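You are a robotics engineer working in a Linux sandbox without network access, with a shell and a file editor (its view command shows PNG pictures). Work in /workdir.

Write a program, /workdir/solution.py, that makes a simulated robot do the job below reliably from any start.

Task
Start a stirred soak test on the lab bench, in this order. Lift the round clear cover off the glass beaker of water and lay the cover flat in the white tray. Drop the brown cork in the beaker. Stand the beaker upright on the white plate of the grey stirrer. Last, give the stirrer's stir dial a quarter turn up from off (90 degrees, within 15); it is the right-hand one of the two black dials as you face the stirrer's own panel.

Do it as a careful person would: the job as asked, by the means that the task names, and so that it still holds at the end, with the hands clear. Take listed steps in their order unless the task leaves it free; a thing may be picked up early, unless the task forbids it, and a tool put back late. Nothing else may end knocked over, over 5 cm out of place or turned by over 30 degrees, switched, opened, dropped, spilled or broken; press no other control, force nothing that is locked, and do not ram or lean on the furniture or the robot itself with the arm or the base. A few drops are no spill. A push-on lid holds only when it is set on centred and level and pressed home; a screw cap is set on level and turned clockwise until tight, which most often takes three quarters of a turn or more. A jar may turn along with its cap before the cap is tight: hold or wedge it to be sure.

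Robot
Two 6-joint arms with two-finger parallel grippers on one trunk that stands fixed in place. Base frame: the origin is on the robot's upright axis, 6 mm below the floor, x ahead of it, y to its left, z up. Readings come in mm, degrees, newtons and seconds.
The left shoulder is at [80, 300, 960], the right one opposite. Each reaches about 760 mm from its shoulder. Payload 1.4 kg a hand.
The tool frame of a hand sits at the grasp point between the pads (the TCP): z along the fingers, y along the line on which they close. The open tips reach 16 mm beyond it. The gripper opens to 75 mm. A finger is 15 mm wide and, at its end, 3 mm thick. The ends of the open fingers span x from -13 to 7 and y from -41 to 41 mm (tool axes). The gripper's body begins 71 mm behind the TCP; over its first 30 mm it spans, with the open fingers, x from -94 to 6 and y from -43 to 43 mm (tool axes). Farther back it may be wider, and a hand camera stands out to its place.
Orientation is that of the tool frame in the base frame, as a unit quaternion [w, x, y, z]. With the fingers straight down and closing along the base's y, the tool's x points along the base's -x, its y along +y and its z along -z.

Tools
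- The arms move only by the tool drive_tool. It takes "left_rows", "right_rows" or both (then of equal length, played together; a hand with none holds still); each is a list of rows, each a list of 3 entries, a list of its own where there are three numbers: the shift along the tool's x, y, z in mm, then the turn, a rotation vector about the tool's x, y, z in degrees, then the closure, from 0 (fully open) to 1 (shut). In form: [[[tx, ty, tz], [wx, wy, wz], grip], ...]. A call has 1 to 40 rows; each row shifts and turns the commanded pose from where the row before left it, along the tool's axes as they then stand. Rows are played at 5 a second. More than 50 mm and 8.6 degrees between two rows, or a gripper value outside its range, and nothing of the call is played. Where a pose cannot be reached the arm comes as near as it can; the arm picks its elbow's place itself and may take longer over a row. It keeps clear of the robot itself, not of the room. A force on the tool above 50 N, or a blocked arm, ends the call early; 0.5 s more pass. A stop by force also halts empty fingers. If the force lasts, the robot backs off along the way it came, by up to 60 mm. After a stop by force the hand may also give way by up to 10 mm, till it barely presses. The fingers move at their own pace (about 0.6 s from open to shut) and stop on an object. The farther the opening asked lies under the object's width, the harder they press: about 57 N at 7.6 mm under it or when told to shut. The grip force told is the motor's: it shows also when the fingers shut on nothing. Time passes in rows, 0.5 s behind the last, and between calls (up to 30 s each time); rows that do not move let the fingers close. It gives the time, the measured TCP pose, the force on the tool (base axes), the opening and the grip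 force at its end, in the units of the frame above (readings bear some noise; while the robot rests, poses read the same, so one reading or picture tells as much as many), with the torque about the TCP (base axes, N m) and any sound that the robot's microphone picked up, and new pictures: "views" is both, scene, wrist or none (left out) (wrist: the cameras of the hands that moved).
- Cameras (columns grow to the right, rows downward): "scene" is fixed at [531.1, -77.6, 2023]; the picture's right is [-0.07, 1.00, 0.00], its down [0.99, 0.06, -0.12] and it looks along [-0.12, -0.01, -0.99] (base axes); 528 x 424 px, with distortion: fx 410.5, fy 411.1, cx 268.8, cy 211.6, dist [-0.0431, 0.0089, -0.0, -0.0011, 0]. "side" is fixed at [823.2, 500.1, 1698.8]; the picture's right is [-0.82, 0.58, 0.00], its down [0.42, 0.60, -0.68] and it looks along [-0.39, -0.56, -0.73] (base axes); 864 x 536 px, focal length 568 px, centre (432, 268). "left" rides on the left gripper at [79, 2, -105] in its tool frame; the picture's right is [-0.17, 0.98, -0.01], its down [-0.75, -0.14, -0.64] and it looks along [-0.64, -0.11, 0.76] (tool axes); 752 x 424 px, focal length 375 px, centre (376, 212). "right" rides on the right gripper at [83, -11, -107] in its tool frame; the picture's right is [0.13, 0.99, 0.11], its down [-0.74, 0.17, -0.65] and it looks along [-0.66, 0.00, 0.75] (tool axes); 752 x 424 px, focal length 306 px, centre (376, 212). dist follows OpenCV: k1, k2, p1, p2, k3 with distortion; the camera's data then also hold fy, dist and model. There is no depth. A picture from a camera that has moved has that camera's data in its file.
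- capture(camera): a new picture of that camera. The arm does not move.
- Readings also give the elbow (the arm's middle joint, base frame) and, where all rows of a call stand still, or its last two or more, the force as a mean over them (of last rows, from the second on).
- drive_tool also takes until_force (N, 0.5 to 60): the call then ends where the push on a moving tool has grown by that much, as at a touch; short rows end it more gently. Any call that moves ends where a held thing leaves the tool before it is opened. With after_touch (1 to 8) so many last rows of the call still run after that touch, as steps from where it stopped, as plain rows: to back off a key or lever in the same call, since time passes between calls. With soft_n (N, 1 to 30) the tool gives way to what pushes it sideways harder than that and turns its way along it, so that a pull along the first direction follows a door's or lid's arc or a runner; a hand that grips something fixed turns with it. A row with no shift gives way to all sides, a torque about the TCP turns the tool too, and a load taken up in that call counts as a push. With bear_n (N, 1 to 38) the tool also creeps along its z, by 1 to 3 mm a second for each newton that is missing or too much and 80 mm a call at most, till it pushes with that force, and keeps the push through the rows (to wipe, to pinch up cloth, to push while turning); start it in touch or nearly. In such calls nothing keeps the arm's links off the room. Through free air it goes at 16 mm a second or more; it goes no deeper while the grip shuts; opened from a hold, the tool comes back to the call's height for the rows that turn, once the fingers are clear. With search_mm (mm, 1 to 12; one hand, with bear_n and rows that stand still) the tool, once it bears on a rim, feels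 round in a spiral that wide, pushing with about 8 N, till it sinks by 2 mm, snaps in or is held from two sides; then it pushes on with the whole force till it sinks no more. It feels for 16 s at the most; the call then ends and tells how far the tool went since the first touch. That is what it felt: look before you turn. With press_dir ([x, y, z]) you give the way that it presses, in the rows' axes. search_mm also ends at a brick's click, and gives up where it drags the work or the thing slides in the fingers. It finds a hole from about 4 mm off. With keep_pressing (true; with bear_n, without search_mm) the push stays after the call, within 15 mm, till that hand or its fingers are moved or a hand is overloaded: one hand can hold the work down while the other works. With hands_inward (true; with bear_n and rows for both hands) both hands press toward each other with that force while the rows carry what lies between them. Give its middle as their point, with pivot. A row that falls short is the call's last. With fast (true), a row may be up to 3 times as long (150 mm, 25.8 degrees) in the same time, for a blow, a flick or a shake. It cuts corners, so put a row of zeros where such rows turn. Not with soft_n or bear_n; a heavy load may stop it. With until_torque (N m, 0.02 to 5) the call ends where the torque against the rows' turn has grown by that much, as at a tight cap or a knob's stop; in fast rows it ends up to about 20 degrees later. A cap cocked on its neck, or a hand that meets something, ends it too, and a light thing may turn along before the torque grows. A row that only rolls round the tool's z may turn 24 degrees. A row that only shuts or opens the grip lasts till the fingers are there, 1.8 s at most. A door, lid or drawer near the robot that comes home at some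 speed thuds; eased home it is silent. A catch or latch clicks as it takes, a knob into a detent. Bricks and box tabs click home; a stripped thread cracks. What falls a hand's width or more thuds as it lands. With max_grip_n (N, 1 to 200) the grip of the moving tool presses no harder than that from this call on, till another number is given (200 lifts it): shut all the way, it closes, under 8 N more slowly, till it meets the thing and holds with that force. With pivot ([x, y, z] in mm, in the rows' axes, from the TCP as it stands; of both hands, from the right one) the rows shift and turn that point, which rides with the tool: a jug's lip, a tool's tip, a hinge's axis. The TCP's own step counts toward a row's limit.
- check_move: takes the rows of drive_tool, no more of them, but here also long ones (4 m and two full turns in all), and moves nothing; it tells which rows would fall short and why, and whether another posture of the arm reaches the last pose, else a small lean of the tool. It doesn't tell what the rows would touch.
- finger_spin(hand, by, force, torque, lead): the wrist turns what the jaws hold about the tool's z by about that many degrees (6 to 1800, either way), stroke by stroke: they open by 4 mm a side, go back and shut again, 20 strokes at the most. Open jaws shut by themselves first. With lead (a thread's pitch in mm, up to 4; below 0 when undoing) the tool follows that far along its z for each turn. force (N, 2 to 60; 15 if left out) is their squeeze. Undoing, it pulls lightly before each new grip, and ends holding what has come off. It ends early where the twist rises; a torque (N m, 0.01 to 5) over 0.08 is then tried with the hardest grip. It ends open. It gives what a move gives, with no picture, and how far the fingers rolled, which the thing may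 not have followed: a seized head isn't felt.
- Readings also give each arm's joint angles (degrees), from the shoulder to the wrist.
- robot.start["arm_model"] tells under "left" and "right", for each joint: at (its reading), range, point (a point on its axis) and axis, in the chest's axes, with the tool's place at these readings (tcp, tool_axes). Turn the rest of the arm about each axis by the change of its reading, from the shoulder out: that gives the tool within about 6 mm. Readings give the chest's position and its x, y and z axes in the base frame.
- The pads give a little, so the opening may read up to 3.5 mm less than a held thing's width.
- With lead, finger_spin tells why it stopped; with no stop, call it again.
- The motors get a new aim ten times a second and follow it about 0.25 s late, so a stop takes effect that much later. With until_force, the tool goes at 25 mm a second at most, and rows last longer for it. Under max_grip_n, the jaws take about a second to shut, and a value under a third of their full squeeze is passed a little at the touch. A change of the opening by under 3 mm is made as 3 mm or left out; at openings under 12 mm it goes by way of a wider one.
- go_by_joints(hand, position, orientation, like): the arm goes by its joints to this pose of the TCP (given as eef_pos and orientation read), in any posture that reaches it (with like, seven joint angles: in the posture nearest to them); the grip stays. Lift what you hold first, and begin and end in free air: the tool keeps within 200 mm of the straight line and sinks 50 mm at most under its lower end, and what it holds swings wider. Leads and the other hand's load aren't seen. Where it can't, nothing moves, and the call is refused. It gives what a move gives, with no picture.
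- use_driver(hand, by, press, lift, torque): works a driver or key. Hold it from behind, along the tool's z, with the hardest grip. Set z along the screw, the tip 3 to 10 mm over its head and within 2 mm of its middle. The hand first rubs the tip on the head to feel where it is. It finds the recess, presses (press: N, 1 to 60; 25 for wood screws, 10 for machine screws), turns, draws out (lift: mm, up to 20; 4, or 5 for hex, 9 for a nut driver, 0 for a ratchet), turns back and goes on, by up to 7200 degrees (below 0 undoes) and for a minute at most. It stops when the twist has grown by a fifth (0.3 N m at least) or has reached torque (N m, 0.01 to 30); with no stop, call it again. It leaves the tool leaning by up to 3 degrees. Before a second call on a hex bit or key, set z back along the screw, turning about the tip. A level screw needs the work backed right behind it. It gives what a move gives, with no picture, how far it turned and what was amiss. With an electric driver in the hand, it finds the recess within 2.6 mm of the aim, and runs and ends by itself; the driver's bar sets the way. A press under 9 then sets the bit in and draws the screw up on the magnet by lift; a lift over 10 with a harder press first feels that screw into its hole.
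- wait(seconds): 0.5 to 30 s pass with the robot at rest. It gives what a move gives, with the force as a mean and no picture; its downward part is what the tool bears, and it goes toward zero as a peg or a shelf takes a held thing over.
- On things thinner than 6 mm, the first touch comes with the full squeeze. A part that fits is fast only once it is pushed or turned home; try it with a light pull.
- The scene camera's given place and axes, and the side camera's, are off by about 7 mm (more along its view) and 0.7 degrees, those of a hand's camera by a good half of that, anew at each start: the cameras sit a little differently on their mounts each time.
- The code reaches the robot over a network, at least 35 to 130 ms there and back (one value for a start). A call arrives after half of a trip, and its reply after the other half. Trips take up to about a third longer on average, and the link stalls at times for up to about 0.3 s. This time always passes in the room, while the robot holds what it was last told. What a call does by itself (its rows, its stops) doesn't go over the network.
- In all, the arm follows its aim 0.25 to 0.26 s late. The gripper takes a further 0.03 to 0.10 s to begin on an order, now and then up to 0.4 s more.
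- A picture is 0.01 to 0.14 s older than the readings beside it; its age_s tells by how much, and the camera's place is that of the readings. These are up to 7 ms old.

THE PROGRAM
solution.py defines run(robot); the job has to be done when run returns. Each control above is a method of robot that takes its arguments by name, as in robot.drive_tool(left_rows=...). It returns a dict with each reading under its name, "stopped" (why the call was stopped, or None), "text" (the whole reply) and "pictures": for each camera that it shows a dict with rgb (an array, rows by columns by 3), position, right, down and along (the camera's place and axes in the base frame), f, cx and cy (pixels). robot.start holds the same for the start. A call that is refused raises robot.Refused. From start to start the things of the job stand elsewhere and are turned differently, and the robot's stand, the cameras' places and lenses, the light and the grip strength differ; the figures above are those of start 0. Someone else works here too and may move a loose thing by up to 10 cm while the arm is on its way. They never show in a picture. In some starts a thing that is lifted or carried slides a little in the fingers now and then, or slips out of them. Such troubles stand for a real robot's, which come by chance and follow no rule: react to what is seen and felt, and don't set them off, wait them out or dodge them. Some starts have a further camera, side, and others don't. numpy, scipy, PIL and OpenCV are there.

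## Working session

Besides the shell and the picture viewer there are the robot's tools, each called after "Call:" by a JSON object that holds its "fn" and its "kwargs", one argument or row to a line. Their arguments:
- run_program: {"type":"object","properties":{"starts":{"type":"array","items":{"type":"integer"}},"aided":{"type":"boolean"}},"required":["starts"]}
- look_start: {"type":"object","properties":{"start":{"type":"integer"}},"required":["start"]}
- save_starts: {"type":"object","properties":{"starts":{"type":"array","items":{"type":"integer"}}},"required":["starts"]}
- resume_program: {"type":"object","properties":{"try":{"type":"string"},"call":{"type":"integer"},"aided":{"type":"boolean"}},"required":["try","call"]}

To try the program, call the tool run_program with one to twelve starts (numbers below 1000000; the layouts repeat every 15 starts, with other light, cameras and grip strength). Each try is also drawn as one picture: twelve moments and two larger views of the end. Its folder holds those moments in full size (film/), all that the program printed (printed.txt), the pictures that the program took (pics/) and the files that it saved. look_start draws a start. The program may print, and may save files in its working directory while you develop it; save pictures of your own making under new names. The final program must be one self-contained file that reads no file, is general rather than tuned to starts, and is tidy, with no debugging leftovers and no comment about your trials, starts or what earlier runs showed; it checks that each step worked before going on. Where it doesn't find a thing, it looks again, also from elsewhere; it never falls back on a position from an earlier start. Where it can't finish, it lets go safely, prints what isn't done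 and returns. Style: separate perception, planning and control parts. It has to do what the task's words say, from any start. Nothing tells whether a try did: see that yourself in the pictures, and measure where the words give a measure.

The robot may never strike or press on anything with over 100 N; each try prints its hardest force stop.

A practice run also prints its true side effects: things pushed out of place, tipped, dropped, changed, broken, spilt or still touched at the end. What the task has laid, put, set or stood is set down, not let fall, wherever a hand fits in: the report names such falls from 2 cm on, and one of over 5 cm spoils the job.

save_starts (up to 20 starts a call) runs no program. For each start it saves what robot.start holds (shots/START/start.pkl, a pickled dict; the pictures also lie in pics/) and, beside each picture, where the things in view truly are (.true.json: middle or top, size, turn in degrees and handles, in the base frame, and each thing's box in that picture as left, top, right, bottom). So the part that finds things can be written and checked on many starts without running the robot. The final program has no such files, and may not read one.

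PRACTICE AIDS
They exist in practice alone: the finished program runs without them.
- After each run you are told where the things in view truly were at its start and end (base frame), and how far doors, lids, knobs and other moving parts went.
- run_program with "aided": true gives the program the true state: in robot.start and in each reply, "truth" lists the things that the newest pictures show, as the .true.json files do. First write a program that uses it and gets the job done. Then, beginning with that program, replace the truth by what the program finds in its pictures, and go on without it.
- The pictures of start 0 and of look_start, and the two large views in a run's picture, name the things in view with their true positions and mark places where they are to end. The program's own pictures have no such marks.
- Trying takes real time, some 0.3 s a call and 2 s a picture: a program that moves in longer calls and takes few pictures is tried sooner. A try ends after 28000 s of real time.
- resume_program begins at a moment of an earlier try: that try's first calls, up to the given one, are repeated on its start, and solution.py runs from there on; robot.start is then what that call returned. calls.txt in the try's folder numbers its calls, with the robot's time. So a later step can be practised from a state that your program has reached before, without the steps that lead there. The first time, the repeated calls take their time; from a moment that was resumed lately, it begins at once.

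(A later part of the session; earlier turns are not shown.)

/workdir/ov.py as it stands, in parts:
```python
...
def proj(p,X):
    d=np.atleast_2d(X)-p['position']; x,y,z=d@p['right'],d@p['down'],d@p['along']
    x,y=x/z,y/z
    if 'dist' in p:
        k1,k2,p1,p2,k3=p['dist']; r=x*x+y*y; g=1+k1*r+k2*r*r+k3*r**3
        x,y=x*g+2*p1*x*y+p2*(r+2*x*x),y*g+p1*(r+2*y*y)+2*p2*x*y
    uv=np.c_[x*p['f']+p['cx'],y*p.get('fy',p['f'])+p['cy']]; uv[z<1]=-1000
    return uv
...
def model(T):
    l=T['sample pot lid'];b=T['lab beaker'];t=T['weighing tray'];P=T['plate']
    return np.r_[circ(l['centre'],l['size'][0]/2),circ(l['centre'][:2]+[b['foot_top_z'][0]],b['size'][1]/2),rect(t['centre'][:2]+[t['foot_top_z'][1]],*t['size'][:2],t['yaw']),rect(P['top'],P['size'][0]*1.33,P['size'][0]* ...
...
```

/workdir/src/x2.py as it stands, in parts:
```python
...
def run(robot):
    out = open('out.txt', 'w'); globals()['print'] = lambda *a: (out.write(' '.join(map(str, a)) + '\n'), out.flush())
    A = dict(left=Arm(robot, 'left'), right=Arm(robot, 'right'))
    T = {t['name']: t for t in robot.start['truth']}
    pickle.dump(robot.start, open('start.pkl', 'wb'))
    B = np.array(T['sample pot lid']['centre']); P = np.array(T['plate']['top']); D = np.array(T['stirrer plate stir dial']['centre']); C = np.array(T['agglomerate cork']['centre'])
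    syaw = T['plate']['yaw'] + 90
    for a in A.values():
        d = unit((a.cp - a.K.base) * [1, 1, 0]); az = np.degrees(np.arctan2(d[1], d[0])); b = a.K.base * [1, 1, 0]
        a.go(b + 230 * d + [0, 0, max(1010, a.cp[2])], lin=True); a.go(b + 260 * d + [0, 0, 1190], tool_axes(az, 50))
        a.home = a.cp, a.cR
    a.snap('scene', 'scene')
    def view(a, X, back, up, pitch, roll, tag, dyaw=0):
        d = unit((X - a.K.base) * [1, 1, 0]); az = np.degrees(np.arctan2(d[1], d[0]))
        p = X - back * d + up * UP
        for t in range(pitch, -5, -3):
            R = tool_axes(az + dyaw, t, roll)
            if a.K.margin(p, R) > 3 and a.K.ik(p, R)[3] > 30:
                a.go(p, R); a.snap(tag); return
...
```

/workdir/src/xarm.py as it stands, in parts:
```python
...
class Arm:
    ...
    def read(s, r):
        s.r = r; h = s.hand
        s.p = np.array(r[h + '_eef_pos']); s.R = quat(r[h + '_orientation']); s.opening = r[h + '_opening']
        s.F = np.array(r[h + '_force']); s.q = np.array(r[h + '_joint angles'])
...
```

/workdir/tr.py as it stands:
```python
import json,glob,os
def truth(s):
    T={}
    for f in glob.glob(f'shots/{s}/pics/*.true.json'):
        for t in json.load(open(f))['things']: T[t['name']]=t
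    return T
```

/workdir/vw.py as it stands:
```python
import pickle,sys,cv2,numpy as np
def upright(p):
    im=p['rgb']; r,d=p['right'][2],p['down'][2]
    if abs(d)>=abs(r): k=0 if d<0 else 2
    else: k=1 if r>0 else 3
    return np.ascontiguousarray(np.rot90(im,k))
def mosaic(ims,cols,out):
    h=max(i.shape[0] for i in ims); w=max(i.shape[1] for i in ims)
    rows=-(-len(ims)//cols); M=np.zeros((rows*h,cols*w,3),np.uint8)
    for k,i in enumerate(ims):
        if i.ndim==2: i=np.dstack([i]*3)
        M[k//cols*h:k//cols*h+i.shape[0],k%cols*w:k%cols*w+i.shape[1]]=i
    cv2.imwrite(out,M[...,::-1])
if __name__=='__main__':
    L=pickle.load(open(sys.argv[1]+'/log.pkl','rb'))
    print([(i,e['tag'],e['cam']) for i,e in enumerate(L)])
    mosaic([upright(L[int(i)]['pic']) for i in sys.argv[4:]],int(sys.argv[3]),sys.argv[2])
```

View /workdir/v/a.png

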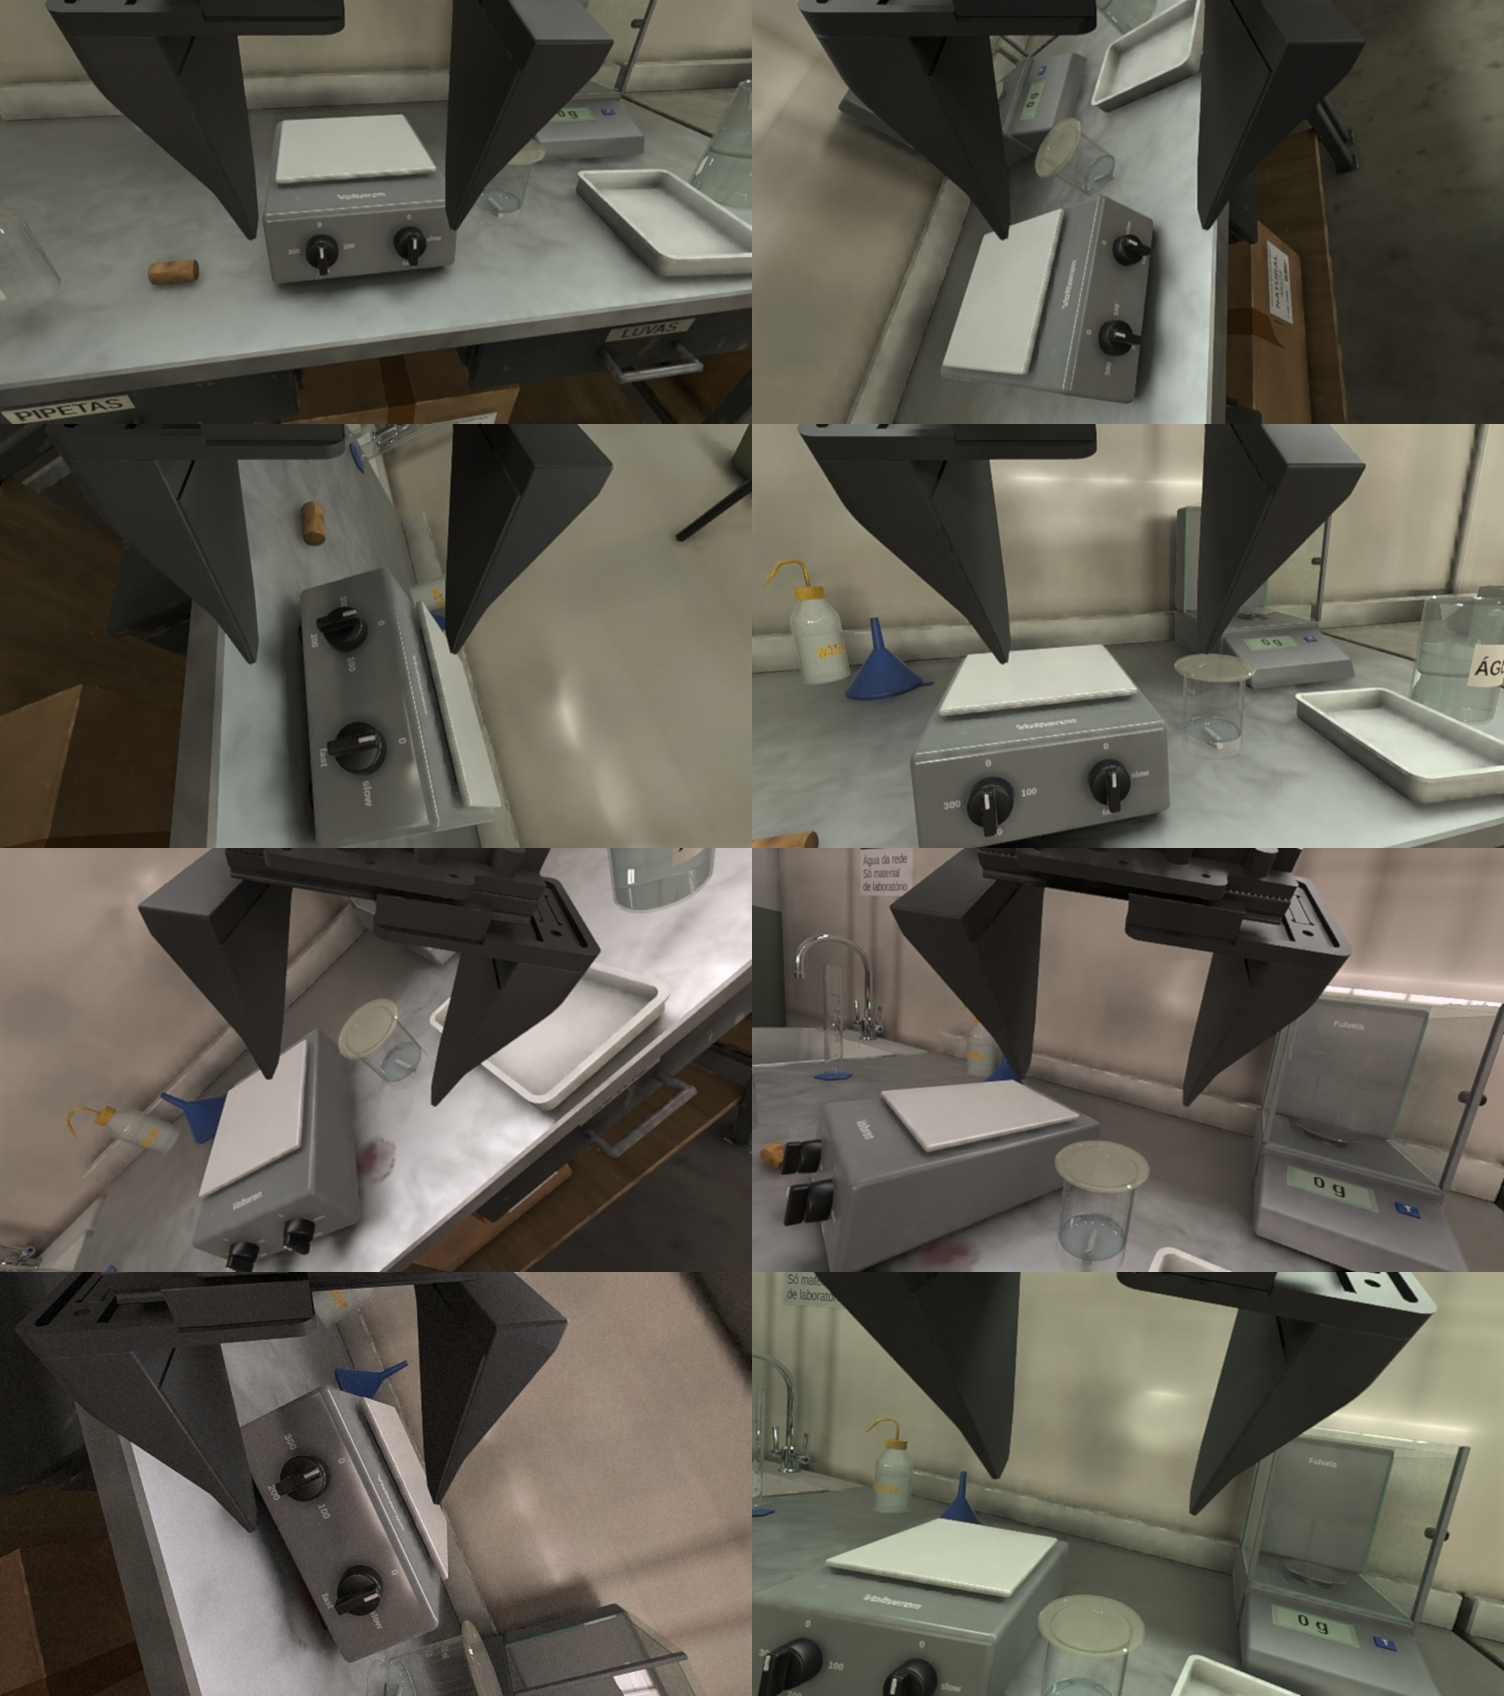

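```bash
cd /workdir; cat > src/a_geom.py <<'E'
"""Start a stirred soak test: uncover the beaker, add the cork, stand the beaker on the stirrer, turn the stir dial.

Lengths are in mm and angles in degrees, in the robot's base frame unless another frame is named.
The parts, in order: geometry, perception, planning, control, and the job's steps.
"""
import cv2
import numpy as np
from scipy.spatial.transform import Rotation

# ======================================================================================================
# Geometry
# ======================================================================================================

AHEAD, LEFT, UP = np.eye(3)
FLAT = np.array([1.0, 1.0, 0.0])
HANDS = ("left", "right")


def norm(vector):
    return float(np.linalg.norm(vector))


def unit(vector):
    return np.asarray(vector, float) / max(norm(vector), 1e-12)


def spin(vector):
    """Rotation matrix of a rotation vector."""
    return cv2.Rodrigues(np.radians(np.asarray(vector, float)))[0]


def spin_of(matrix):
    """Rotation vector of a rotation matrix."""
    return np.degrees(Rotation.from_matrix(matrix).as_rotvec())


def bearing(vector):
    return float(np.degrees(np.arctan2(vector[1], vector[0])))


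def heading(yaw):
    return spin(UP * yaw)[:, 0]


def wrapped(angle, period=360.0):
    return (angle + period / 2) % period - period / 2


def tool_axes(yaw, pitch, roll=0.0):
    """Fingers pointing along yaw and dipping by pitch. With no roll they close level, the camera beneath them."""
    return spin(UP * yaw) @ spin(LEFT * (90 + pitch)) @ spin(UP * roll)


class Pose:
    """A frame: its origin p and its axes, the columns of R."""

    def __init__(self, p=(0, 0, 0), R=np.eye(3)):
        self.p, self.R = np.array(p, float), np.array(R, float)

    def __matmul__(self, other):
        return Pose(self.p + self.R @ other.p, self.R @ other.R)

    def __add__(self, shift):
        return Pose(self.p + shift, self.R)

    def __call__(self, points):
        return np.asarray(points, float) @ self.R.T + self.p

    def local(self, points):
        return (np.asarray(points, float) - self.p) @ self.R

    def inverse(self):
        return Pose(-self.p @ self.R, self.R.T)

    def advanced(self, distance):
        return self + self.R[:, 2] * distance

    def nudged(self, twist):
        """Shifted by twist[:3] and turned by twist[3:], in its own axes."""
        return self @ Pose(twist[:3], spin(twist[3:]))

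    def swung(self, vector, pivot):
        """Turned by a rotation vector about a point."""
        turn = spin(vector)
        return Pose(pivot + turn @ (self.p - pivot), turn @ self.R)

    def toward(self, other, share):
        return Pose(self.p + share * (other.p - self.p), self.R @ spin(share * spin_of(self.R.T @ other.R)))


class Kinematics:
    """An arm with a slewing base, three pitch joints and a wrist that yaws and rolls."""

    def __init__(self, model, chest):
        self.used = np.flatnonzero(np.any(model["axis"], axis=1))
        self.rest = np.array(model["at"])[self.used]
        self.limits = np.array(model["range"])[self.used]
        self.points = np.array(model["point"])[self.used] + chest
        self.axes = np.array([unit(model["axis"][joint]) for joint in self.used])
        axes = Rotation.from_matrix(np.transpose(model["tool_axes"])).as_matrix()
        self.tool = Pose(np.add(model["tcp"], chest), axes)
        links = self.links([0, 0, 90, 0, 90, 0])
        points = [link(point) for link, point in zip(links, self.points)]
        axes = [link.R @ axis for link, axis in zip(links, self.axes)]
        wrist = points[5] + axes[5] * ((points[4] - points[5]) @ axes[5])
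        self.base = points[0]
        self.shoulder = complex(points[1][0] - points[0][0], points[1][2])
        self.upper, self.fore, self.palm = (complex(*(b - a)[::2]) for a, b in zip(points[1:4], points[2:4] + [wrist]))
        self.wrist = (links[-1] @ self.tool).local(wrist)
        self.senses = np.sign([axes[0][2], axes[4][2], axes[5][0]])

    def links(self, angles):
        """How each link has moved from where the model has it."""
        links = [Pose()]
        for point, axis, change in zip(self.points, self.axes, angles - self.rest):
            turn = spin(axis * change)
            links.append(links[-1] @ Pose(point - turn @ point, turn))
        return links[1:]

    def forward(self, angles):
        return self.links(angles)[-1] @ self.tool

    def inverse(self, pose):
        """Joint angles for a pose of the tool, with the elbow up; None if it is too far."""
        wrist = pose(self.wrist)
        slew = bearing(wrist - self.base)
        across, _, along = pose.R.T @ spin(UP * slew)
        pitch = np.arctan2(-along[2], along[0])
        beneath = np.array([-np.sin(pitch), 0.0, -np.cos(pitch)])
        yaw = np.degrees(np.arcsin(np.clip(along[1], -1, 1)))
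        roll = np.degrees(np.arctan2(np.linalg.det([beneath, across, along]), beneath @ across))
        span = complex(norm((wrist - self.base)[:2]), wrist[2]) - self.shoulder - self.palm * np.exp(-1j * pitch)
        upper, fore = abs(self.upper), abs(self.fore)
        cosine = (abs(span) ** 2 - upper ** 2 - fore ** 2) / (2 * upper * fore)
        if abs(cosine) > 1:
            return None
        bend = np.arccos(cosine)
        shoulder = np.angle(self.upper / span * (upper + fore * np.exp(-1j * bend)))
        elbow = bend - np.angle(self.upper / self.fore)
        pitches = np.degrees([shoulder, elbow + np.pi / 2, pitch - shoulder - elbow])
        return np.array([slew * self.senses[0], *pitches, 90 + yaw * self.senses[1], roll * self.senses[2]])


def oblong(length, width, z=0.0, corner=0.0):
    """A level ring of points round a rectangle, counterclockwise, with rounded corners if asked."""
    signs = np.array([[1, 1], [-1, 1], [-1, -1], [1, -1]])
    steps = np.array([0, 30, 60, 90] if corner else [0])
    angles = np.radians(90 * np.arange(4)[:, None] + steps).ravel()
    centres = np.repeat(signs * [length / 2 - corner, width / 2 - corner], len(steps), axis=0)
    return np.column_stack([centres + corner * np.c_[np.cos(angles), np.sin(angles)], np.full(len(angles), z)])


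def circle(radius, z=0.0, count=48):
    angles = np.arange(count) * 2 * np.pi / count
    return np.column_stack([radius * np.cos(angles), radius * np.sin(angles), np.full(count, z)])


class Solid:
    """The convex body between two rings of points, with what a picture shows of it.

    tone names the colour channel that sets it off and the sign of the step into it (0: either way).
    shown names the edges to look for: first and last ring, sides, and creases that face the camera.
    """

    def __init__(self, first, last, tone=("light", 0), shown="first last sides", clear=False):
        self.points = np.vstack([first, last])
        self.count, self.tone, self.shown, self.clear = len(first), tone, shown, clear

    def placed(self, pose, scale=1.0):
        return Solid(*np.split(pose(self.points * scale), 2), self.tone, self.shown, self.clear)

    def planes(self):
        """Outward normals and offsets of the side faces, then of the two ends."""
        first, last = np.split(self.points, 2)
        normals = np.cross(np.roll(last, -1, 0) - first, last - np.roll(first, -1, 0))
        ends = [np.cross(ring - ring[0], np.roll(ring, -1, 0) - ring[0]).sum(0) for ring in (first, last)]
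        normals = np.vstack([normals, *ends])
        anchors = np.vstack([(first + last + np.roll(first + last, -1, 0)) / 4, first.mean(0), last.mean(0)])
        outward = np.sign(np.sum(normals * (anchors - self.points.mean(0)), 1))
        normals *= (outward / np.linalg.norm(normals, axis=1))[:, None]
        return normals, np.sum(normals * anchors, 1)

    def distance(self, points):
        """How far points lie outside of it, at least; below zero inside."""
        normals, offsets = self.planes()
        return (points @ normals.T - offsets).max(-1)

    def hides(self, eye, points, slack=3.0):
        normals, offsets = self.planes()
        rates = (points - eye) @ normals.T + 1e-9
        shares = (offsets - normals @ eye) / rates
        enters, leaves = np.where(rates < 0, shares, 0).max(1), np.where(rates > 0, shares, np.inf).min(1)
        return (enters < leaves) & ((1 - enters) * np.linalg.norm(points - eye, axis=1) > slack)

    def edges(self, eye):
        """The shown edges as pairs of indices into its points, and which of them lie on its outline."""
        normals, offsets = self.planes()
        facing, n = normals @ eye > offsets, self.count
        this, following = np.arange(n), (np.arange(n) + 1) % n
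        groups = {"first": (this, following, facing[:n], facing[n]),
                  "last": (this + n, following + n, facing[:n], facing[n + 1]),
                  "sides": (following, following + n, facing[:n], facing[following])}
        pairs, outline = [np.zeros((0, 2), int)], [np.zeros(0, bool)]
        for name, (a, b, one, other) in groups.items():
            if name in self.shown:
                sharp = "creases" in self.shown and (name != "sides" or n < 8)
                drawn = (one != other) | (sharp & (one | self.clear))
                pairs.append(np.c_[a, b][drawn])
                outline.append((one != other)[drawn])
        return np.vstack(pairs), np.concatenate(outline)


E
cat > src/b_fit.py <<'E'
# ======================================================================================================
# Perception: cameras, and fitting solids to the edges in their pictures
# ======================================================================================================

class Picture:
    """A picture with its lens, its camera's pose as read, and its colour channels."""

    EDGE = {"light": 0.016, "yellow": 0.007, "red": 0.012}
    SECTORS = 12

    def __init__(self, data):
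        self.rgb = np.asarray(data["rgb"])
        self.size = np.array(self.rgb.shape[1::-1])
        axes = Rotation.from_matrix(np.column_stack([data["right"], data["down"], data["along"]])).as_matrix()
        self.pose = Pose(data["position"], axes)
        self.focal = np.array([data["f"], data.get("fy", data["f"])])
        self.centre = np.array([data["cx"], data["cy"]]) - 0.5
        self.distortion = data.get("dist")
        red, green, blue = cv2.split(cv2.GaussianBlur(self.rgb.astype(np.float32), (0, 0), 0.7))
        light = (red + green + blue) / 3 + 40
        self.channels = {"light": 2 * np.sqrt(light / np.median(light)),
                         "yellow": cv2.GaussianBlur(((red + green) / 2 - blue) / light, (0, 0), 0.8),
                         "red": cv2.GaussianBlur((red - (green + blue) / 2) / light, (0, 0), 0.6)}
        self.slopes = {name: np.dstack([cv2.Scharr(plane, -1, 1, 0), cv2.Scharr(plane, -1, 0, 1)]) / (32 * self.EDGE[name])
                       for name, plane in self.channels.items()}
        self.maps = {}

    def project(self, camera, points):
        """Pixels of points as seen from a camera pose."""
        local = camera.local(points)
        flat = local[..., :2] / np.maximum(local[..., 2:], 5.0)
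        if self.distortion is not None:
            k1, k2, p1, p2, k3 = self.distortion
            r2 = np.minimum(np.sum(flat ** 2, -1, keepdims=True), 2.0)
            flat = flat * (1 + r2 * (k1 + r2 * (k2 + r2 * k3)) + 2 * flat @ [[p2], [p1]]) + r2 * [p2, p1]
        return flat * self.focal + self.centre

    def ray(self, camera, pixel):
        flat = (np.asarray(pixel, float) - self.centre) / self.focal
        if self.distortion is not None:
            flat = cv2.undistortPoints(flat.reshape(1, 1, 2), np.eye(3), np.asarray(self.distortion, float)).ravel()
        return unit(camera.R @ [*flat, 1.0])

    def edge_map(self, channel, signed, tolerance):
        """Per direction and pixel of the half-size picture: how well an edge that faces this way fits there."""
        key = channel, signed, tolerance
        if key not in self.maps:
            slope = self.slopes[channel]
            layers = []
            for angle in np.arange(self.SECTORS) * 2 * np.pi / self.SECTORS:
                if not signed and angle >= np.pi - 1e-6:
                    layers += layers
                    break
                cosine, sine = np.float32([np.cos(angle), np.sin(angle)])
                across, along = slope[..., 0] * cosine + slope[..., 1] * sine, slope[..., 1] * cosine - slope[..., 0] * sine
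                strength = np.maximum((across if signed else np.abs(across)) - 1.5 * np.abs(along), 0)
                layer = cv2.resize(strength / (strength + 1), None, fx=0.5, fy=0.5, interpolation=cv2.INTER_AREA)
                reach = int(tolerance / 4)
                layer = cv2.dilate(layer, cv2.getStructuringElement(cv2.MORPH_ELLIPSE, (2 * reach + 1,) * 2))
                layers.append(cv2.GaussianBlur(layer, (0, 0), tolerance / 4))
            self.maps[key] = np.array(layers)
        return self.maps[key]


def sample(image, pixels, border=cv2.BORDER_REPLICATE):
    """An image's values at a 2-D array of pixels."""
    return cv2.remap(image, pixels.astype(np.float32), None, cv2.INTER_LINEAR, borderMode=border)


class Belief:
    """Named groups of numbers with one joint Gaussian uncertainty."""

    def __init__(self, mean=(), covariance=np.zeros((0, 0)), slots=()):
        self.mean, self.covariance, self.slots = np.array(mean, float), covariance.copy(), dict(slots)

    def __contains__(self, name):
        return name in self.slots

    def __getitem__(self, name):
        return self.mean[self.slots[name]]

    def shifted(self, indices=(), change=0.0):
        other = Belief(self.mean, self.covariance, self.slots)
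        other.mean[list(indices)] += change
        return other

    def indices(self, names):
        return np.concatenate([self.slots[name] for name in dict.fromkeys(names)])

    def spread(self, name):
        return np.sqrt(np.diag(self.covariance)[self.slots[name]])

    def set(self, name, values, spread):
        """Add a group, or forget what was known of it."""
        if name not in self.slots:
            self.slots[name] = len(self.mean) + np.arange(len(values))
            self.mean, self.covariance = np.pad(self.mean, (0, len(values))), np.pad(self.covariance, (0, len(values)))
        slot = self.slots[name]
        self.mean[slot] = values
        self.covariance[slot, :] = self.covariance[:, slot] = 0
        self.loosen(name, spread)

    def loosen(self, name, spread):
        slot = self.slots[name]
        self.covariance[slot, slot] += np.square(spread) + 1e-12

    def informed(self, indices, rows, misses):
        """The belief after measurements rows @ change = misses, each of unit noise."""
        weight, linked = rows.T @ rows, self.covariance[:, indices]
        gain = linked @ np.linalg.inv(np.eye(len(indices)) + weight @ linked[indices])
        covariance = self.covariance - gain @ weight @ linked.T
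        return Belief(self.mean + gain @ rows.T @ misses, (covariance + covariance.T) / 2, self.slots)


class Outline:
    """Points along the edges that a view should show of some things, and how they move with the belief."""

    def __init__(self, view, belief, names, indices=(), spacing=4.0):
        picture, camera = view.picture, view.camera(belief)
        solids = [(name, solid) for name in names for solid in view.solids(belief, name)]
        screens = [solid for name in view.screens if name not in names for solid in view.solids(belief, name)]
        screens += [solid for name, solid in solids if name in view.screens]
        points = np.vstack([solid.points for _, solid in solids])
        pixels, in_front = picture.project(camera, points), camera.local(points)[:, 2] > 10
        parts, start = [], 0
        for index, (name, solid) in enumerate(solids):
            pairs, outer = solid.edges(camera.p)
            pairs += start
            spans = pixels[pairs[:, 1]] - pixels[pairs[:, 0]]
            lengths = np.minimum(np.linalg.norm(spans, axis=1), 600) * in_front[pairs].all(1)
            marks = np.arange(spacing / 2, lengths.sum(), spacing)
            edge = np.searchsorted(np.cumsum(lengths), marks)
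            share = ((np.cumsum(lengths)[edge] - marks) / lengths[edge])[:, None]
            a, b = pairs[edge].T
            spots = share * pixels[a] + (1 - share) * pixels[b]
            normals = spans[edge] @ [[0, 1], [-1, 0]] / np.linalg.norm(spans[edge], axis=1, keepdims=True)
            middle = pixels[start:start + len(solid.points)].mean(0)
            normals *= np.where(np.sum(normals * (middle - spots), 1) * (solid.tone[1] or 1) < 0, -1, 1)[:, None]
            seen = view.shows(name, spots)
            near = share / camera.local(points[a])[:, 2:], (1 - share) / camera.local(points[b])[:, 2:]
            places = (near[0] * points[a] + near[1] * points[b]) / (near[0] + near[1])
            for screen in screens:
                if screen is not solid and not screen.clear and seen.any():
                    seen &= ~screen.hides(camera.p, places)
            signed = (outer[edge] | solid.clear) & (solid.tone[1] != 0)
            parts.append([part[seen] for part in (a, b, share, spots, normals, signed, np.full(len(a), index))])
            start += len(solid.points)
        a, b, share, self.spots, self.normals, self.signed, self.solid = map(np.concatenate, zip(*parts))
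        self.picture = picture
        self.thing = np.array([name for name, _ in solids])[self.solid]
        self.channel = np.array([solid.tone[0] for _, solid in solids])[self.solid]
        self.pixel_size = camera.local((points[a] + points[b]) / 2)[:, 2] / picture.focal[0]
        self.motion = np.zeros((len(a), 2, len(indices)))
        for column, index in enumerate(indices):
            other = belief.shifted([index], 1e-3)
            moved = np.vstack([solid.points for name in names for solid in view.solids(other, name)])
            change = (picture.project(view.camera(other), moved) - pixels) / 1e-3
            self.motion[..., column] = share * change[a] + (1 - share) * change[b]

    def kinds(self):
        for channel, signed in sorted(set(zip(self.channel, self.signed))):
            yield channel, signed, np.flatnonzero((self.channel == channel) & (self.signed == signed))

    def scores(self, changes, tolerance, most=260):
        """For each row of changes to the belief: about how many of the points come to lie on an edge."""
        total, stride = np.zeros(len(changes)), 1 + len(self.spots) // most
        for channel, signed, which in self.kinds():
            which, layers = which[::stride], self.picture.edge_map(channel, signed, tolerance)
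            angles = np.arctan2(self.normals[which, 1], self.normals[which, 0])
            sector = np.rint(angles * len(layers) / (2 * np.pi)).astype(int) % len(layers)
            cells = ((self.spots[which, :, None] + self.motion[which] @ changes.T + 0.5) / 2).astype(int)
            column, row = np.clip(cells[:, 0], 0, layers.shape[2] - 1), np.clip(cells[:, 1], 0, layers.shape[1] - 1)
            total += stride * layers[sector[:, None], row, column].sum(0)
        return total

    def offsets(self, reach):
        """How far along its normal each point is from the best edge nearby, and that edge's strength (0 to 1)."""
        steps = np.arange(-reach - 0.5, reach + 0.6, 0.5)
        offset, strength = np.zeros((2, len(self.spots)))
        for channel, signed, which in self.kinds():
            normals = self.normals[which, None]
            tangents = normals @ [[0, 1], [-1, 0]]
            line = self.spots[which, None] + steps[:, None] * normals
            slope = np.mean([sample(self.picture.slopes[channel], line + side * tangents) for side in (-2, 0, 2)], 0)
            across, along = np.sum(slope * normals, 2), np.sum(slope * tangents, 2)
            across = across if signed else np.abs(across)
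            before, here, after = across[:, :-2], across[:, 1:-1], across[:, 2:]
            peaks = np.maximum(here - np.abs(along[:, 1:-1]), 0) * (here > before) * (here >= after)
            best = np.arange(len(which)), np.argmax(peaks * np.exp(-(steps[1:-1] / reach) ** 2), 1)
            bend = np.minimum(before[best] - 2 * here[best] + after[best], -1e-9)
            offset[which] = steps[1:-1][best[1]] + np.clip(0.25 * (before[best] - after[best]) / bend, -0.25, 0.25)
            strength[which] = peaks[best] ** 2 / (peaks[best] ** 2 + 0.5)
        return offset, strength

    def support(self, name):
        """The share of a thing's outline that lies on edges, and how many of its points are in view."""
        offset, strength = self.offsets(3.0)
        hits = (strength * np.exp(-0.5 * (offset / np.hypot(0.9, 0.5 / self.pixel_size)) ** 2))[self.thing == name]
        return (float(hits.mean()) if len(hits) else 0.0), len(hits)


def search(view, belief, names, indices):
    """The change of the belief, within its uncertainty, that lays the things best on the picture's edges."""
    random = np.random.default_rng(0)
    values, vectors = np.linalg.eigh(belief.covariance[np.ix_(indices, indices)])
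    root = vectors * np.sqrt(np.maximum(values, 0))
    outline = Outline(view, belief, names, indices)
    if len(outline.spots) < 8:
        return np.zeros(len(indices))
    effect = outline.motion.reshape(-1, len(indices)) @ root
    values, vectors = np.linalg.eigh(effect.T @ effect / len(outline.spots))
    telling = values >= min(0.1, values[-1])
    travel, basis = np.sqrt(values[telling]), root @ vectors[:, telling]
    crowd = np.vstack([np.zeros(len(travel)), 1.2 * random.standard_normal((5000, len(travel)))])
    for tolerance in [step for step in (16, 8, 4) if step < 1.5 * travel[-1]] + [2]:
        for _ in range(5):
            merit = 0.3 * outline.scores(crowd @ basis.T, tolerance) - 0.5 * np.sum(crowd ** 2, 1)
            elite = crowd[np.argsort(-merit)[:50]]
            parents = elite[random.integers(len(elite), size=(3, 700))]
            jitter = random.standard_normal(parents[0].shape) * np.minimum(0.5, 0.4 * tolerance / travel)
            crowd = np.vstack([elite, parents[0] + random.random((700, 1)) * (0.7 * (parents[1] - parents[2]) + jitter)])
    return basis @ crowd[0]


def fit(view, belief, names, searching=True):
    """The belief after fitting the named things to a view, and their outline as it then lies."""
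    indices = belief.indices(view.groups(names))
    current = belief.shifted(indices, search(view, belief, names, indices) if searching else 0.0)
    for reach in (4.0, 3.0, 2.5, 2.0):
        outline = Outline(view, current, names, indices)
        if not len(outline.spots):
            break
        offset, strength = outline.offsets(reach)
        rows = np.einsum("nik,ni->nk", outline.motion, outline.normals)
        misses = offset + rows @ (current.mean - belief.mean)[indices]
        noise = np.hypot(0.5, 0.3 / outline.pixel_size)
        for _ in range(4):
            left = (misses - rows @ (current.mean - belief.mean)[indices]) / (noise * reach / 2)
            weight = np.sqrt(strength / (1 + left ** 2)) / (2.5 * noise)
            current = belief.informed(indices, rows * weight[:, None], misses * weight)
    return current, Outline(view, current, names)


E
cat > cal.py <<'E'
import pickle,sys,time
exec(open('src/a_geom.py').read()); exec(open('src/b_fit.py').read())
from tr import *
from vw import mosaic
np.set_printoptions(precision=2,suppress=True,linewidth=200)
DARK,PALE=('light',-1),('light',1)
SH=dict(plate=[85,85,4],body=[-152,8,-141,79,-90,90,120,100],knob=[18,16.5,11,8,34,23,3,5,15],finger=[7,2.5,16,6.9,-10.6,23.9,-51,-8,-32,-75,0.5,3.5],glass=[35,33.5,20,44.8,4])
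def fingers(b,opening):
    x,y0,z0,y1,z1,y2,z2,f0,f1,f2,i0,i2=b['finger']; i1=i0+(i2-i0)*(z0-z1)/(z0-z2)
    out=[]
    for sg in(1,-1):
        r=[np.array([[x,sg*(opening/2+i),z],[x,sg*(opening/2+o),z],[f,sg*(opening/2+o),z],[f,sg*(opening/2+i),z]]) for i,o,f,z in((i0,y0,f0,z0),(i1,y1,f1,z1),(i2,y2,f2,z2))]
        out+=[Solid(r[0],r[1],DARK,'first sides'),Solid(r[1],r[2],DARK,'sides')]
    return out
class View:
    screens=['stirrer']
    def __init__(s,e):
        s.picture=Picture(e['pic']); s.e=e; s.hand=e['cam'] in HANDS
        s.mask=np.ones(s.picture.rgb.shape[:2],np.uint8)
        if s.hand:
            s.tool=Pose(e['p'],e['R']); o=e['opening']/2
            parts=fingers(SH,e['opening'])+[Solid(oblong(100,86,-71)+[-44,0,0],oblong(100,86,-110)+[-44,0,0]),Solid(oblong(90,60,-58)+[-38,6-o,0],oblong(90,60,-72)+[-38,6-o,0])]+[Solid(oblong(90,21,-50)+[-38,k*(14+o),0],oblong(90,21,-66)+[-38,k*(14+o),0]) for k in(1,-1)]
            for p in parts: cv2.fillConvexPoly(s.mask,cv2.convexHull(s.picture.project(s.picture.pose,s.tool(p.points)).astype(np.int32)),0)
            s.mask=cv2.erode(s.mask,np.ones((15,15),np.uint8))
    def camera(s,b): return s.picture.pose.nudged(b['cam'])
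    def groups(s,names): return ['cam']+s.free
    free=[]
    def shows(s,name,uv):
        ok=((uv>3)&(uv<s.picture.size-4)).all(1); c=np.clip(uv,0,s.picture.size-1).astype(int)
        return ok&((s.mask[c[:,1],c[:,0]]>0)|(name=='fingers'))
    def solids(s,b,name):
        if name=='fingers': return [f.placed(s.tool) for f in fingers(b,s.e['opening'])]
        z,k=b['room']
        if name=='stirrer':
            x,y,yaw=b['stirrer']; P=Pose([x,y,z],spin(UP*yaw)); a,c,t=b['plate']; u0,w0,u1,w1,u2,w2,u3,h=b['body']; r0,r1,d0,bw,bl,d1,pw,p0,p1=b['knob']
            prof=np.array([[u0,0,w0],[u1,0,w1],[u2,0,w2],[u3,0,w2],[u3,0,w0]])
            S=[Solid(oblong(2*a,2*c,100-t),oblong(2*a,2*c,100),PALE),Solid(prof-LEFT*h,prof+LEFT*h,shown='first last sides creases')]
            for v in(-45,45):
                D=Pose([-147,v,48.3],spin(LEFT*(-90+8.6)))
                S+=[q.placed(D) for q in(Solid(circle(r0,0,24),circle(r1,d0,24),DARK),Solid(oblong(bl,bw,d0),oblong(bl,bw,d1),DARK,'last sides'),Solid(oblong(p1-p0,pw,d1)+[(p0+p1)/2,0,0],oblong(p1-p0,pw,d1+.2)+[(p0+p1)/2,0,0],PALE))]
            return [q.placed(P,k) for q in S]
        P=Pose([*b['beaker'],z]); rb,rw,hw,rc,tc=b['glass']
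        if name=='cover': return [Solid(circle(rc,97.3-tc/2),circle(rc,97.3+tc/2),t).placed(P,k) for t in(('yellow',1),('light',0))]
        if name=='beaker': return [q.placed(P,k) for q in(Solid(circle(rb,1),circle(rb,85),shown='first sides'),Solid(circle(rw,hw-.1),circle(rw,hw),('yellow',-1)))]
        if name=='tray':
            x,y,yaw,l,w,h=b['tray']
            return [Solid(oblong(l,w,h-.1,12),oblong(l,w,h,12)).placed(Pose([x,y,z],spin(UP*yaw)))]
def true_belief(s):
    T=truth(s%15); b=Belief(); t=T['weighing tray']
    k=(T['plate']['size'][0]/132+T['sample pot lid']['size'][0]/90+T['lab beaker']['size'][2]/95)/3
    if 'stirrer plate' in T: k=(T['stirrer plate']['size'][0]/200+T['stirrer plate']['size'][1]/271.1)/2
    b.set('room',[(T['lab beaker']['foot_top_z'][0]+T['plate']['top'][2]-100*k)/2,k],0); b.set('stirrer',T['plate']['top'][:2]+[T['plate']['yaw']+90],[.3,.3,.3]); b.set('beaker',T['sample pot lid']['centre'][:2],.3)
    b.set('tray',t['centre'][:2]+[t['yaw']]+t['size'],.3)
    for n,v in SH.items(): b.set(n,v,0)
    return b
def draw(v,o,k=1,flip=True):
    im=cv2.resize(v.picture.rgb,None,fx=k,fy=k,interpolation=cv2.INTER_CUBIC); off,st=o.offsets(3.0)
    for (x,y),d,w in zip(o.spots,off,st): cv2.circle(im,(int(round((x+.5)*k-.5)),int(round((y+.5)*k-.5))),1,(0,255,0) if abs(d)<1.2 and w>.3 else (255,0,0),-1)
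    return np.ascontiguousarray(im[::-1,::-1]) if flip else im
if __name__=='__main__':
    ims=[]
    for s,idx in((2,[2,12,13]),(5,[4,9]),(11,[21])):
        L=pickle.load(open(f'runs/004_start{s}/log.pkl','rb'))
        for i in idx:
            t=time.time(); v=View(L[i]); b=true_belief(s); b.set('cam',np.zeros(6),[8]*3+[2.5]*3)
            b,o=fit(v,b,['stirrer','cover','beaker','tray']); print(b['cam'],[o.support(n) for n in['stirrer','cover','beaker','tray']],time.time()-t)
            ims.append(draw(v,o))
    mosaic(ims,2,'v/a.png')
E
export OMP_NUM_THREADS=1; python3 cal.py
```

```text
[-6.66 -3.85 -5.14  1.31  1.89 -0.37] [(0.4886789279509752, 402), (0.8038648149941509, 8), (0.4345402092260118, 39), (0.9277024125534349, 96)] 0.3684699535369873
[  3.57 -11.1    4.04  -0.81   1.78   0.1 ] [(0.55808781297469, 535), (0.0, 0), (0.0, 0), (0.0, 0)] 0.2940952777862549
[-6.83 -2.94 -4.15  1.61  2.15 -0.25] [(0.4599860644030387, 488), (0.6252869141225482, 78), (0.3876420657283165, 85), (0.8275869000322145, 111)] 0.3609299659729004
[ 3.   -2.16 -2.01  2.09 -3.63 -0.21] [(0.41069789215754254, 390), (0.7645720183761591, 94), (0.5273488784946836, 68), (0.728303364780594, 76)] 0.3592703342437744
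[ 9.17 -4.74 -5.71  3.34 -1.14  1.31] [(0.4684177718748307, 457), (0.7552775907246496, 120), (0.4343646513990667, 93), (0.013424625975698037, 18)] 0.3567323684692383
[ 4.11  3.98  2.86 -2.1  -1.77  1.32] [(0.4631357217311376, 477), (0.6571845253805443, 138), (0.5857072536615267, 47), (0.9295546489644553, 38)] 0.3674125671386719
```

View /workdir/v/a.png

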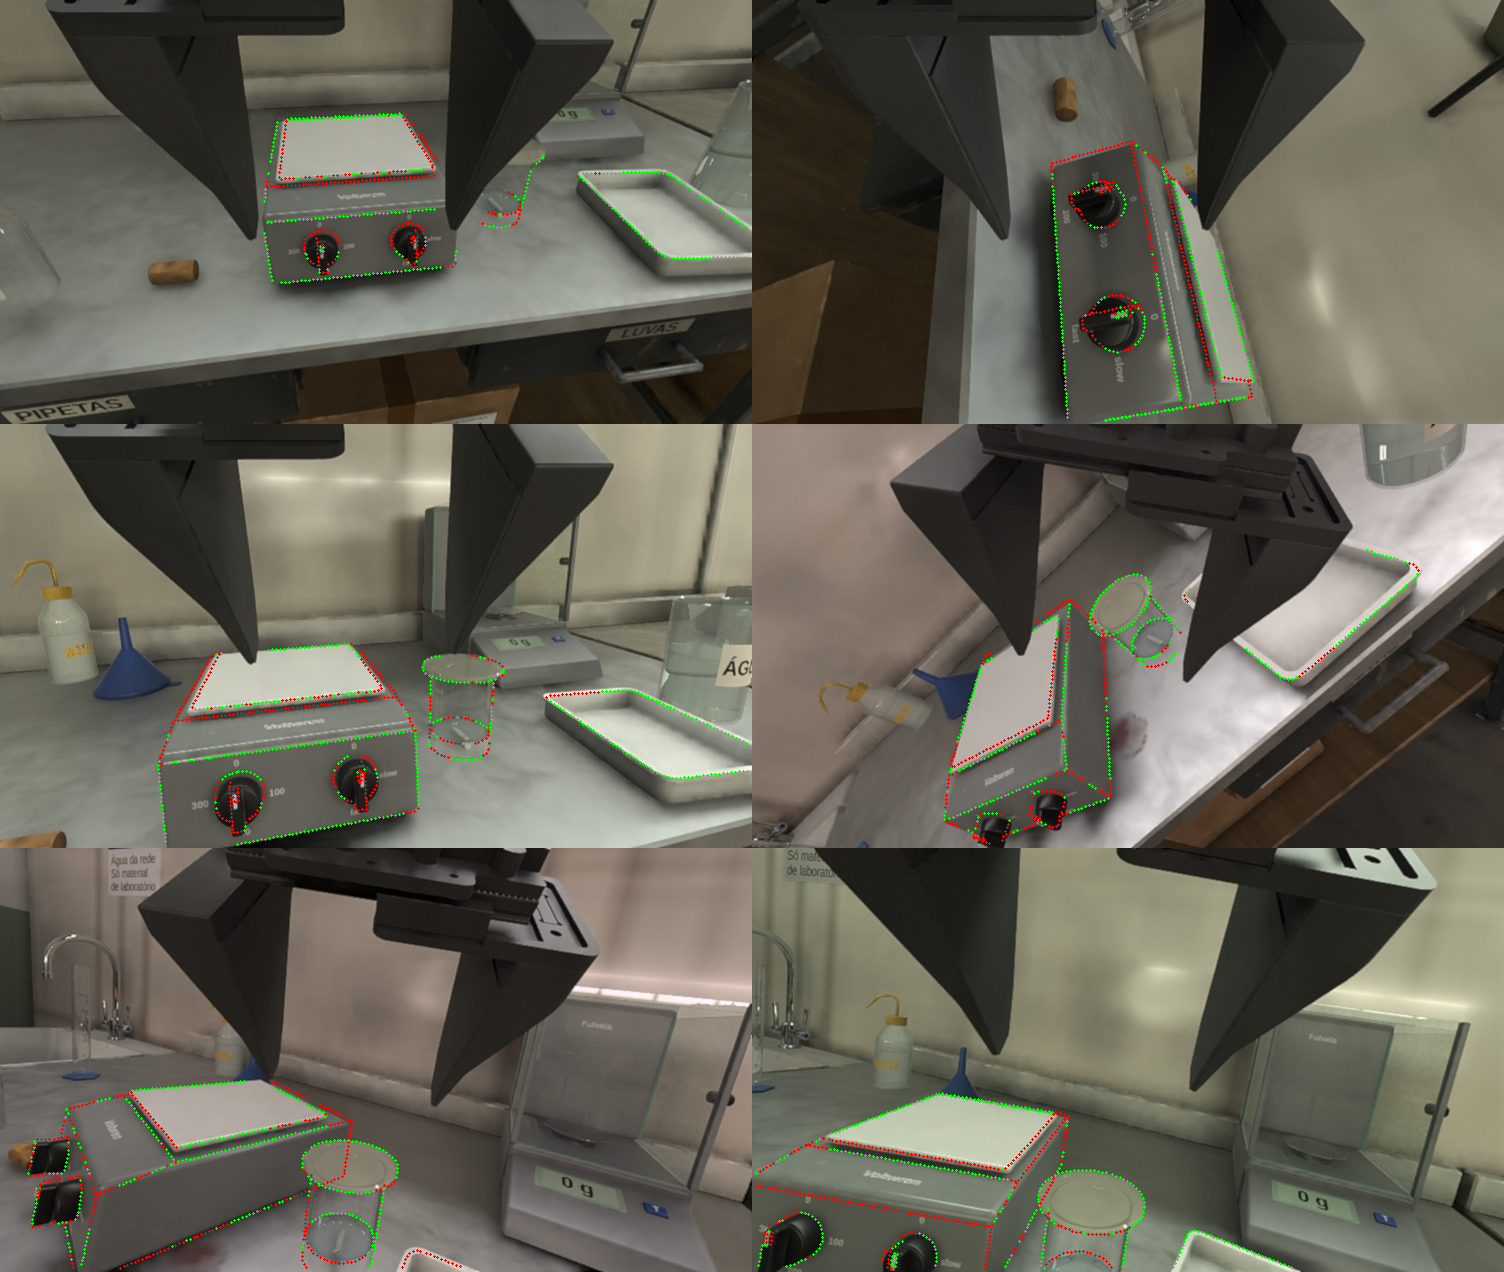

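```bash
cd /workdir; export OMP_NUM_THREADS=1; sed -i 's/plate=\[85,85,4\]/plate=[90,90,4],dial=[-147,45,48.3]/; s/D=Pose(\[-147,v,48.3\]/D=Pose(b["dial"]*[1,v\/45,1]/' cal.py; cat > cal2.py <<'E'
from cal import *
import os
E=[(s,e) for s in(0,2,3,5,9,11) for e in pickle.load(open(f'runs/004_start{s}/log.pkl','rb'))]+[(0,e) for e in pickle.load(open('runs/003_start0/log.pkl','rb'))]
free=['plate','dial','body','knob','glass']
if os.path.exists('sh.pkl'): SH.update(pickle.load(open('sh.pkl','rb')))
cams={}
for it,sd in enumerate([2,1.5,1,.7,.5]):
    H=0;g=0;sup=[]
    for i,(s,e) in enumerate(E):
        v=View(e); v.free=free+['stirrer','beaker','tray']; b=true_belief(s); b.set('cam',cams.get(i,np.zeros(6)),[8]*3+[2.5 if v.hand else .5]*3)
        for n in free: b.set(n,SH[n],sd)
        c,o=fit(v,b,['stirrer','cover','beaker','tray'],it<2); q,n=o.support('stirrer')
        if it: cams[i]=c['cam']
        if n<100 or q<.4: continue
        sup.append(q)
        ix=b.indices(free); I=np.linalg.inv(c.covariance[np.ix_(ix,ix)]); H=H+I-np.eye(len(ix))/sd**2; g=g+I@(c.mean-b.mean)[ix]
    d=np.linalg.solve(H+np.eye(len(ix))/4,g); b=b.shifted(ix,d)
    for n in free: SH[n]=b[n]
    print(it,len(sup),np.mean(sup),{n:SH[n] for n in free},flush=True)
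pickle.dump(SH,open('sh.pkl','wb'))
E
time python3 cal2.py
```

```text
0 140 0.7741788148363523 {'plate': array([88.73, 87.87,  5.06]), 'dial': array([-148.12,   45.23,   47.96]), 'body': array([-150.95,    9.39, -139.39,   81.29,  -88.24,   89.31,  117.39,   99.18]), 'knob': array([16.77, 15.85, 12.26,  7.73, 31.14, 24.12,  2.87,  4.78, 15.28]), 'glass': array([34.59, 33.13, 19.7 , 44.59,  4.7 ])}
1 139 0.7871878087191139 {'plate': array([88.08, 87.44,  5.86]), 'dial': array([-148.5 ,   45.22,   48.31]), 'body': array([-151.05,    9.81, -139.27,   82.3 ,  -86.93,   88.75,  116.92,   99.17]), 'knob': array([16.81, 15.69, 12.23,  7.64, 30.5 , 24.31,  2.81,  5.06, 15.52]), 'glass': array([34.55, 33.05, 19.67, 44.53,  4.7 ])}
2 139 0.7762983072810716 {'plate': array([88.03, 87.4 ,  5.87]), 'dial': array([-148.43,   45.25,   48.44]), 'body': array([-150.99,    9.96, -139.13,   82.24,  -86.03,   88.2 ,  117.31,   99.16]), 'knob': array([16.84, 15.69, 12.19,  7.64, 30.37, 24.39,  2.8 ,  5.28, 15.71]), 'glass': array([34.62, 33.05, 19.6 , 44.53,  4.68])}
3 139 0.7645596665570503 {'plate': array([88.01, 87.42,  5.86]), 'dial': array([-148.32,   45.27,   48.47]), 'body': array([-150.97,   10.  , -139.01,   82.09,  -85.72,   87.78,  117.45,   99.21]), 'knob': array([16.83, 15.68, 12.32,  7.61, 30.42, 24.48,  2.78,  5.3 , 15.77]), 'glass': array([34.64, 33.05, 19.55, 44.52,  4.66])}
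4 138 0.746990135918788 {'plate': array([87.94, 87.41,  5.87]), 'dial': array([-148.29,   45.27,   48.49]), 'body': array([-150.96,    9.99, -138.94,   81.85,  -85.72,   87.43,  117.69,   99.23]), 'knob': array([16.81, 15.7 , 12.37,  7.58, 30.45, 24.52,  2.78,  5.24, 15.72]), 'glass': array([34.68, 33.04, 19.5 , 44.5 ,  4.61])}
real	4m22.619s
user	4m19.445s
sys	0m0.804s
```

```bash
cd /workdir; export OMP_NUM_THREADS=1; cat > cal3.py <<'E'
from cal import *
SH.update(pickle.load(open('sh.pkl','rb')))
ims=[]
for s,i,x,y in((2,13,100,180),(5,9,0,190),(9,23,150,50),(3,13,100,120)):
    L=pickle.load(open(f'runs/004_start{s}/log.pkl','rb'))
    v=View(L[i]); b=true_belief(s); b.set('cam',np.zeros(6),[8]*3+[2.5]*3)
    b,o=fit(v,b,['stirrer','cover','beaker','tray']); print(b['cam'],[o.support(n) for n in['stirrer','cover','beaker','tray']])
    ims.append(draw(v,o,2)[2*y:2*y+560,2*x:2*x+850])
mosaic(ims,2,'v/a.png')
E
python3 cal3.py
```

```text
[-3.7  -0.33 -1.69  1.91  1.64 -0.1 ] [(0.7640920310614391, 487), (0.45435341050967404, 76), (0.32089371938046074, 85), (0.8068689048610705, 111)]
[ 8.85 -2.57 -8.35  3.63 -1.21  1.43] [(0.5969865152231082, 456), (0.7610030635848215, 118), (0.64513373540255, 93), (0.26155770220339397, 21)]
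[-1.69  8.55 -5.41  1.09 -1.89 -0.29] [(0.6458979889924723, 318), (0.734126845797589, 110), (0.4930777750618815, 103), (0.0, 0)]
[ 2.79 -2.25 -9.44  1.12 -1.18  1.86] [(0.6482363184806688, 424), (0.7413947580122798, 154), (0.6469543761499245, 112), (0.0, 0)]
```

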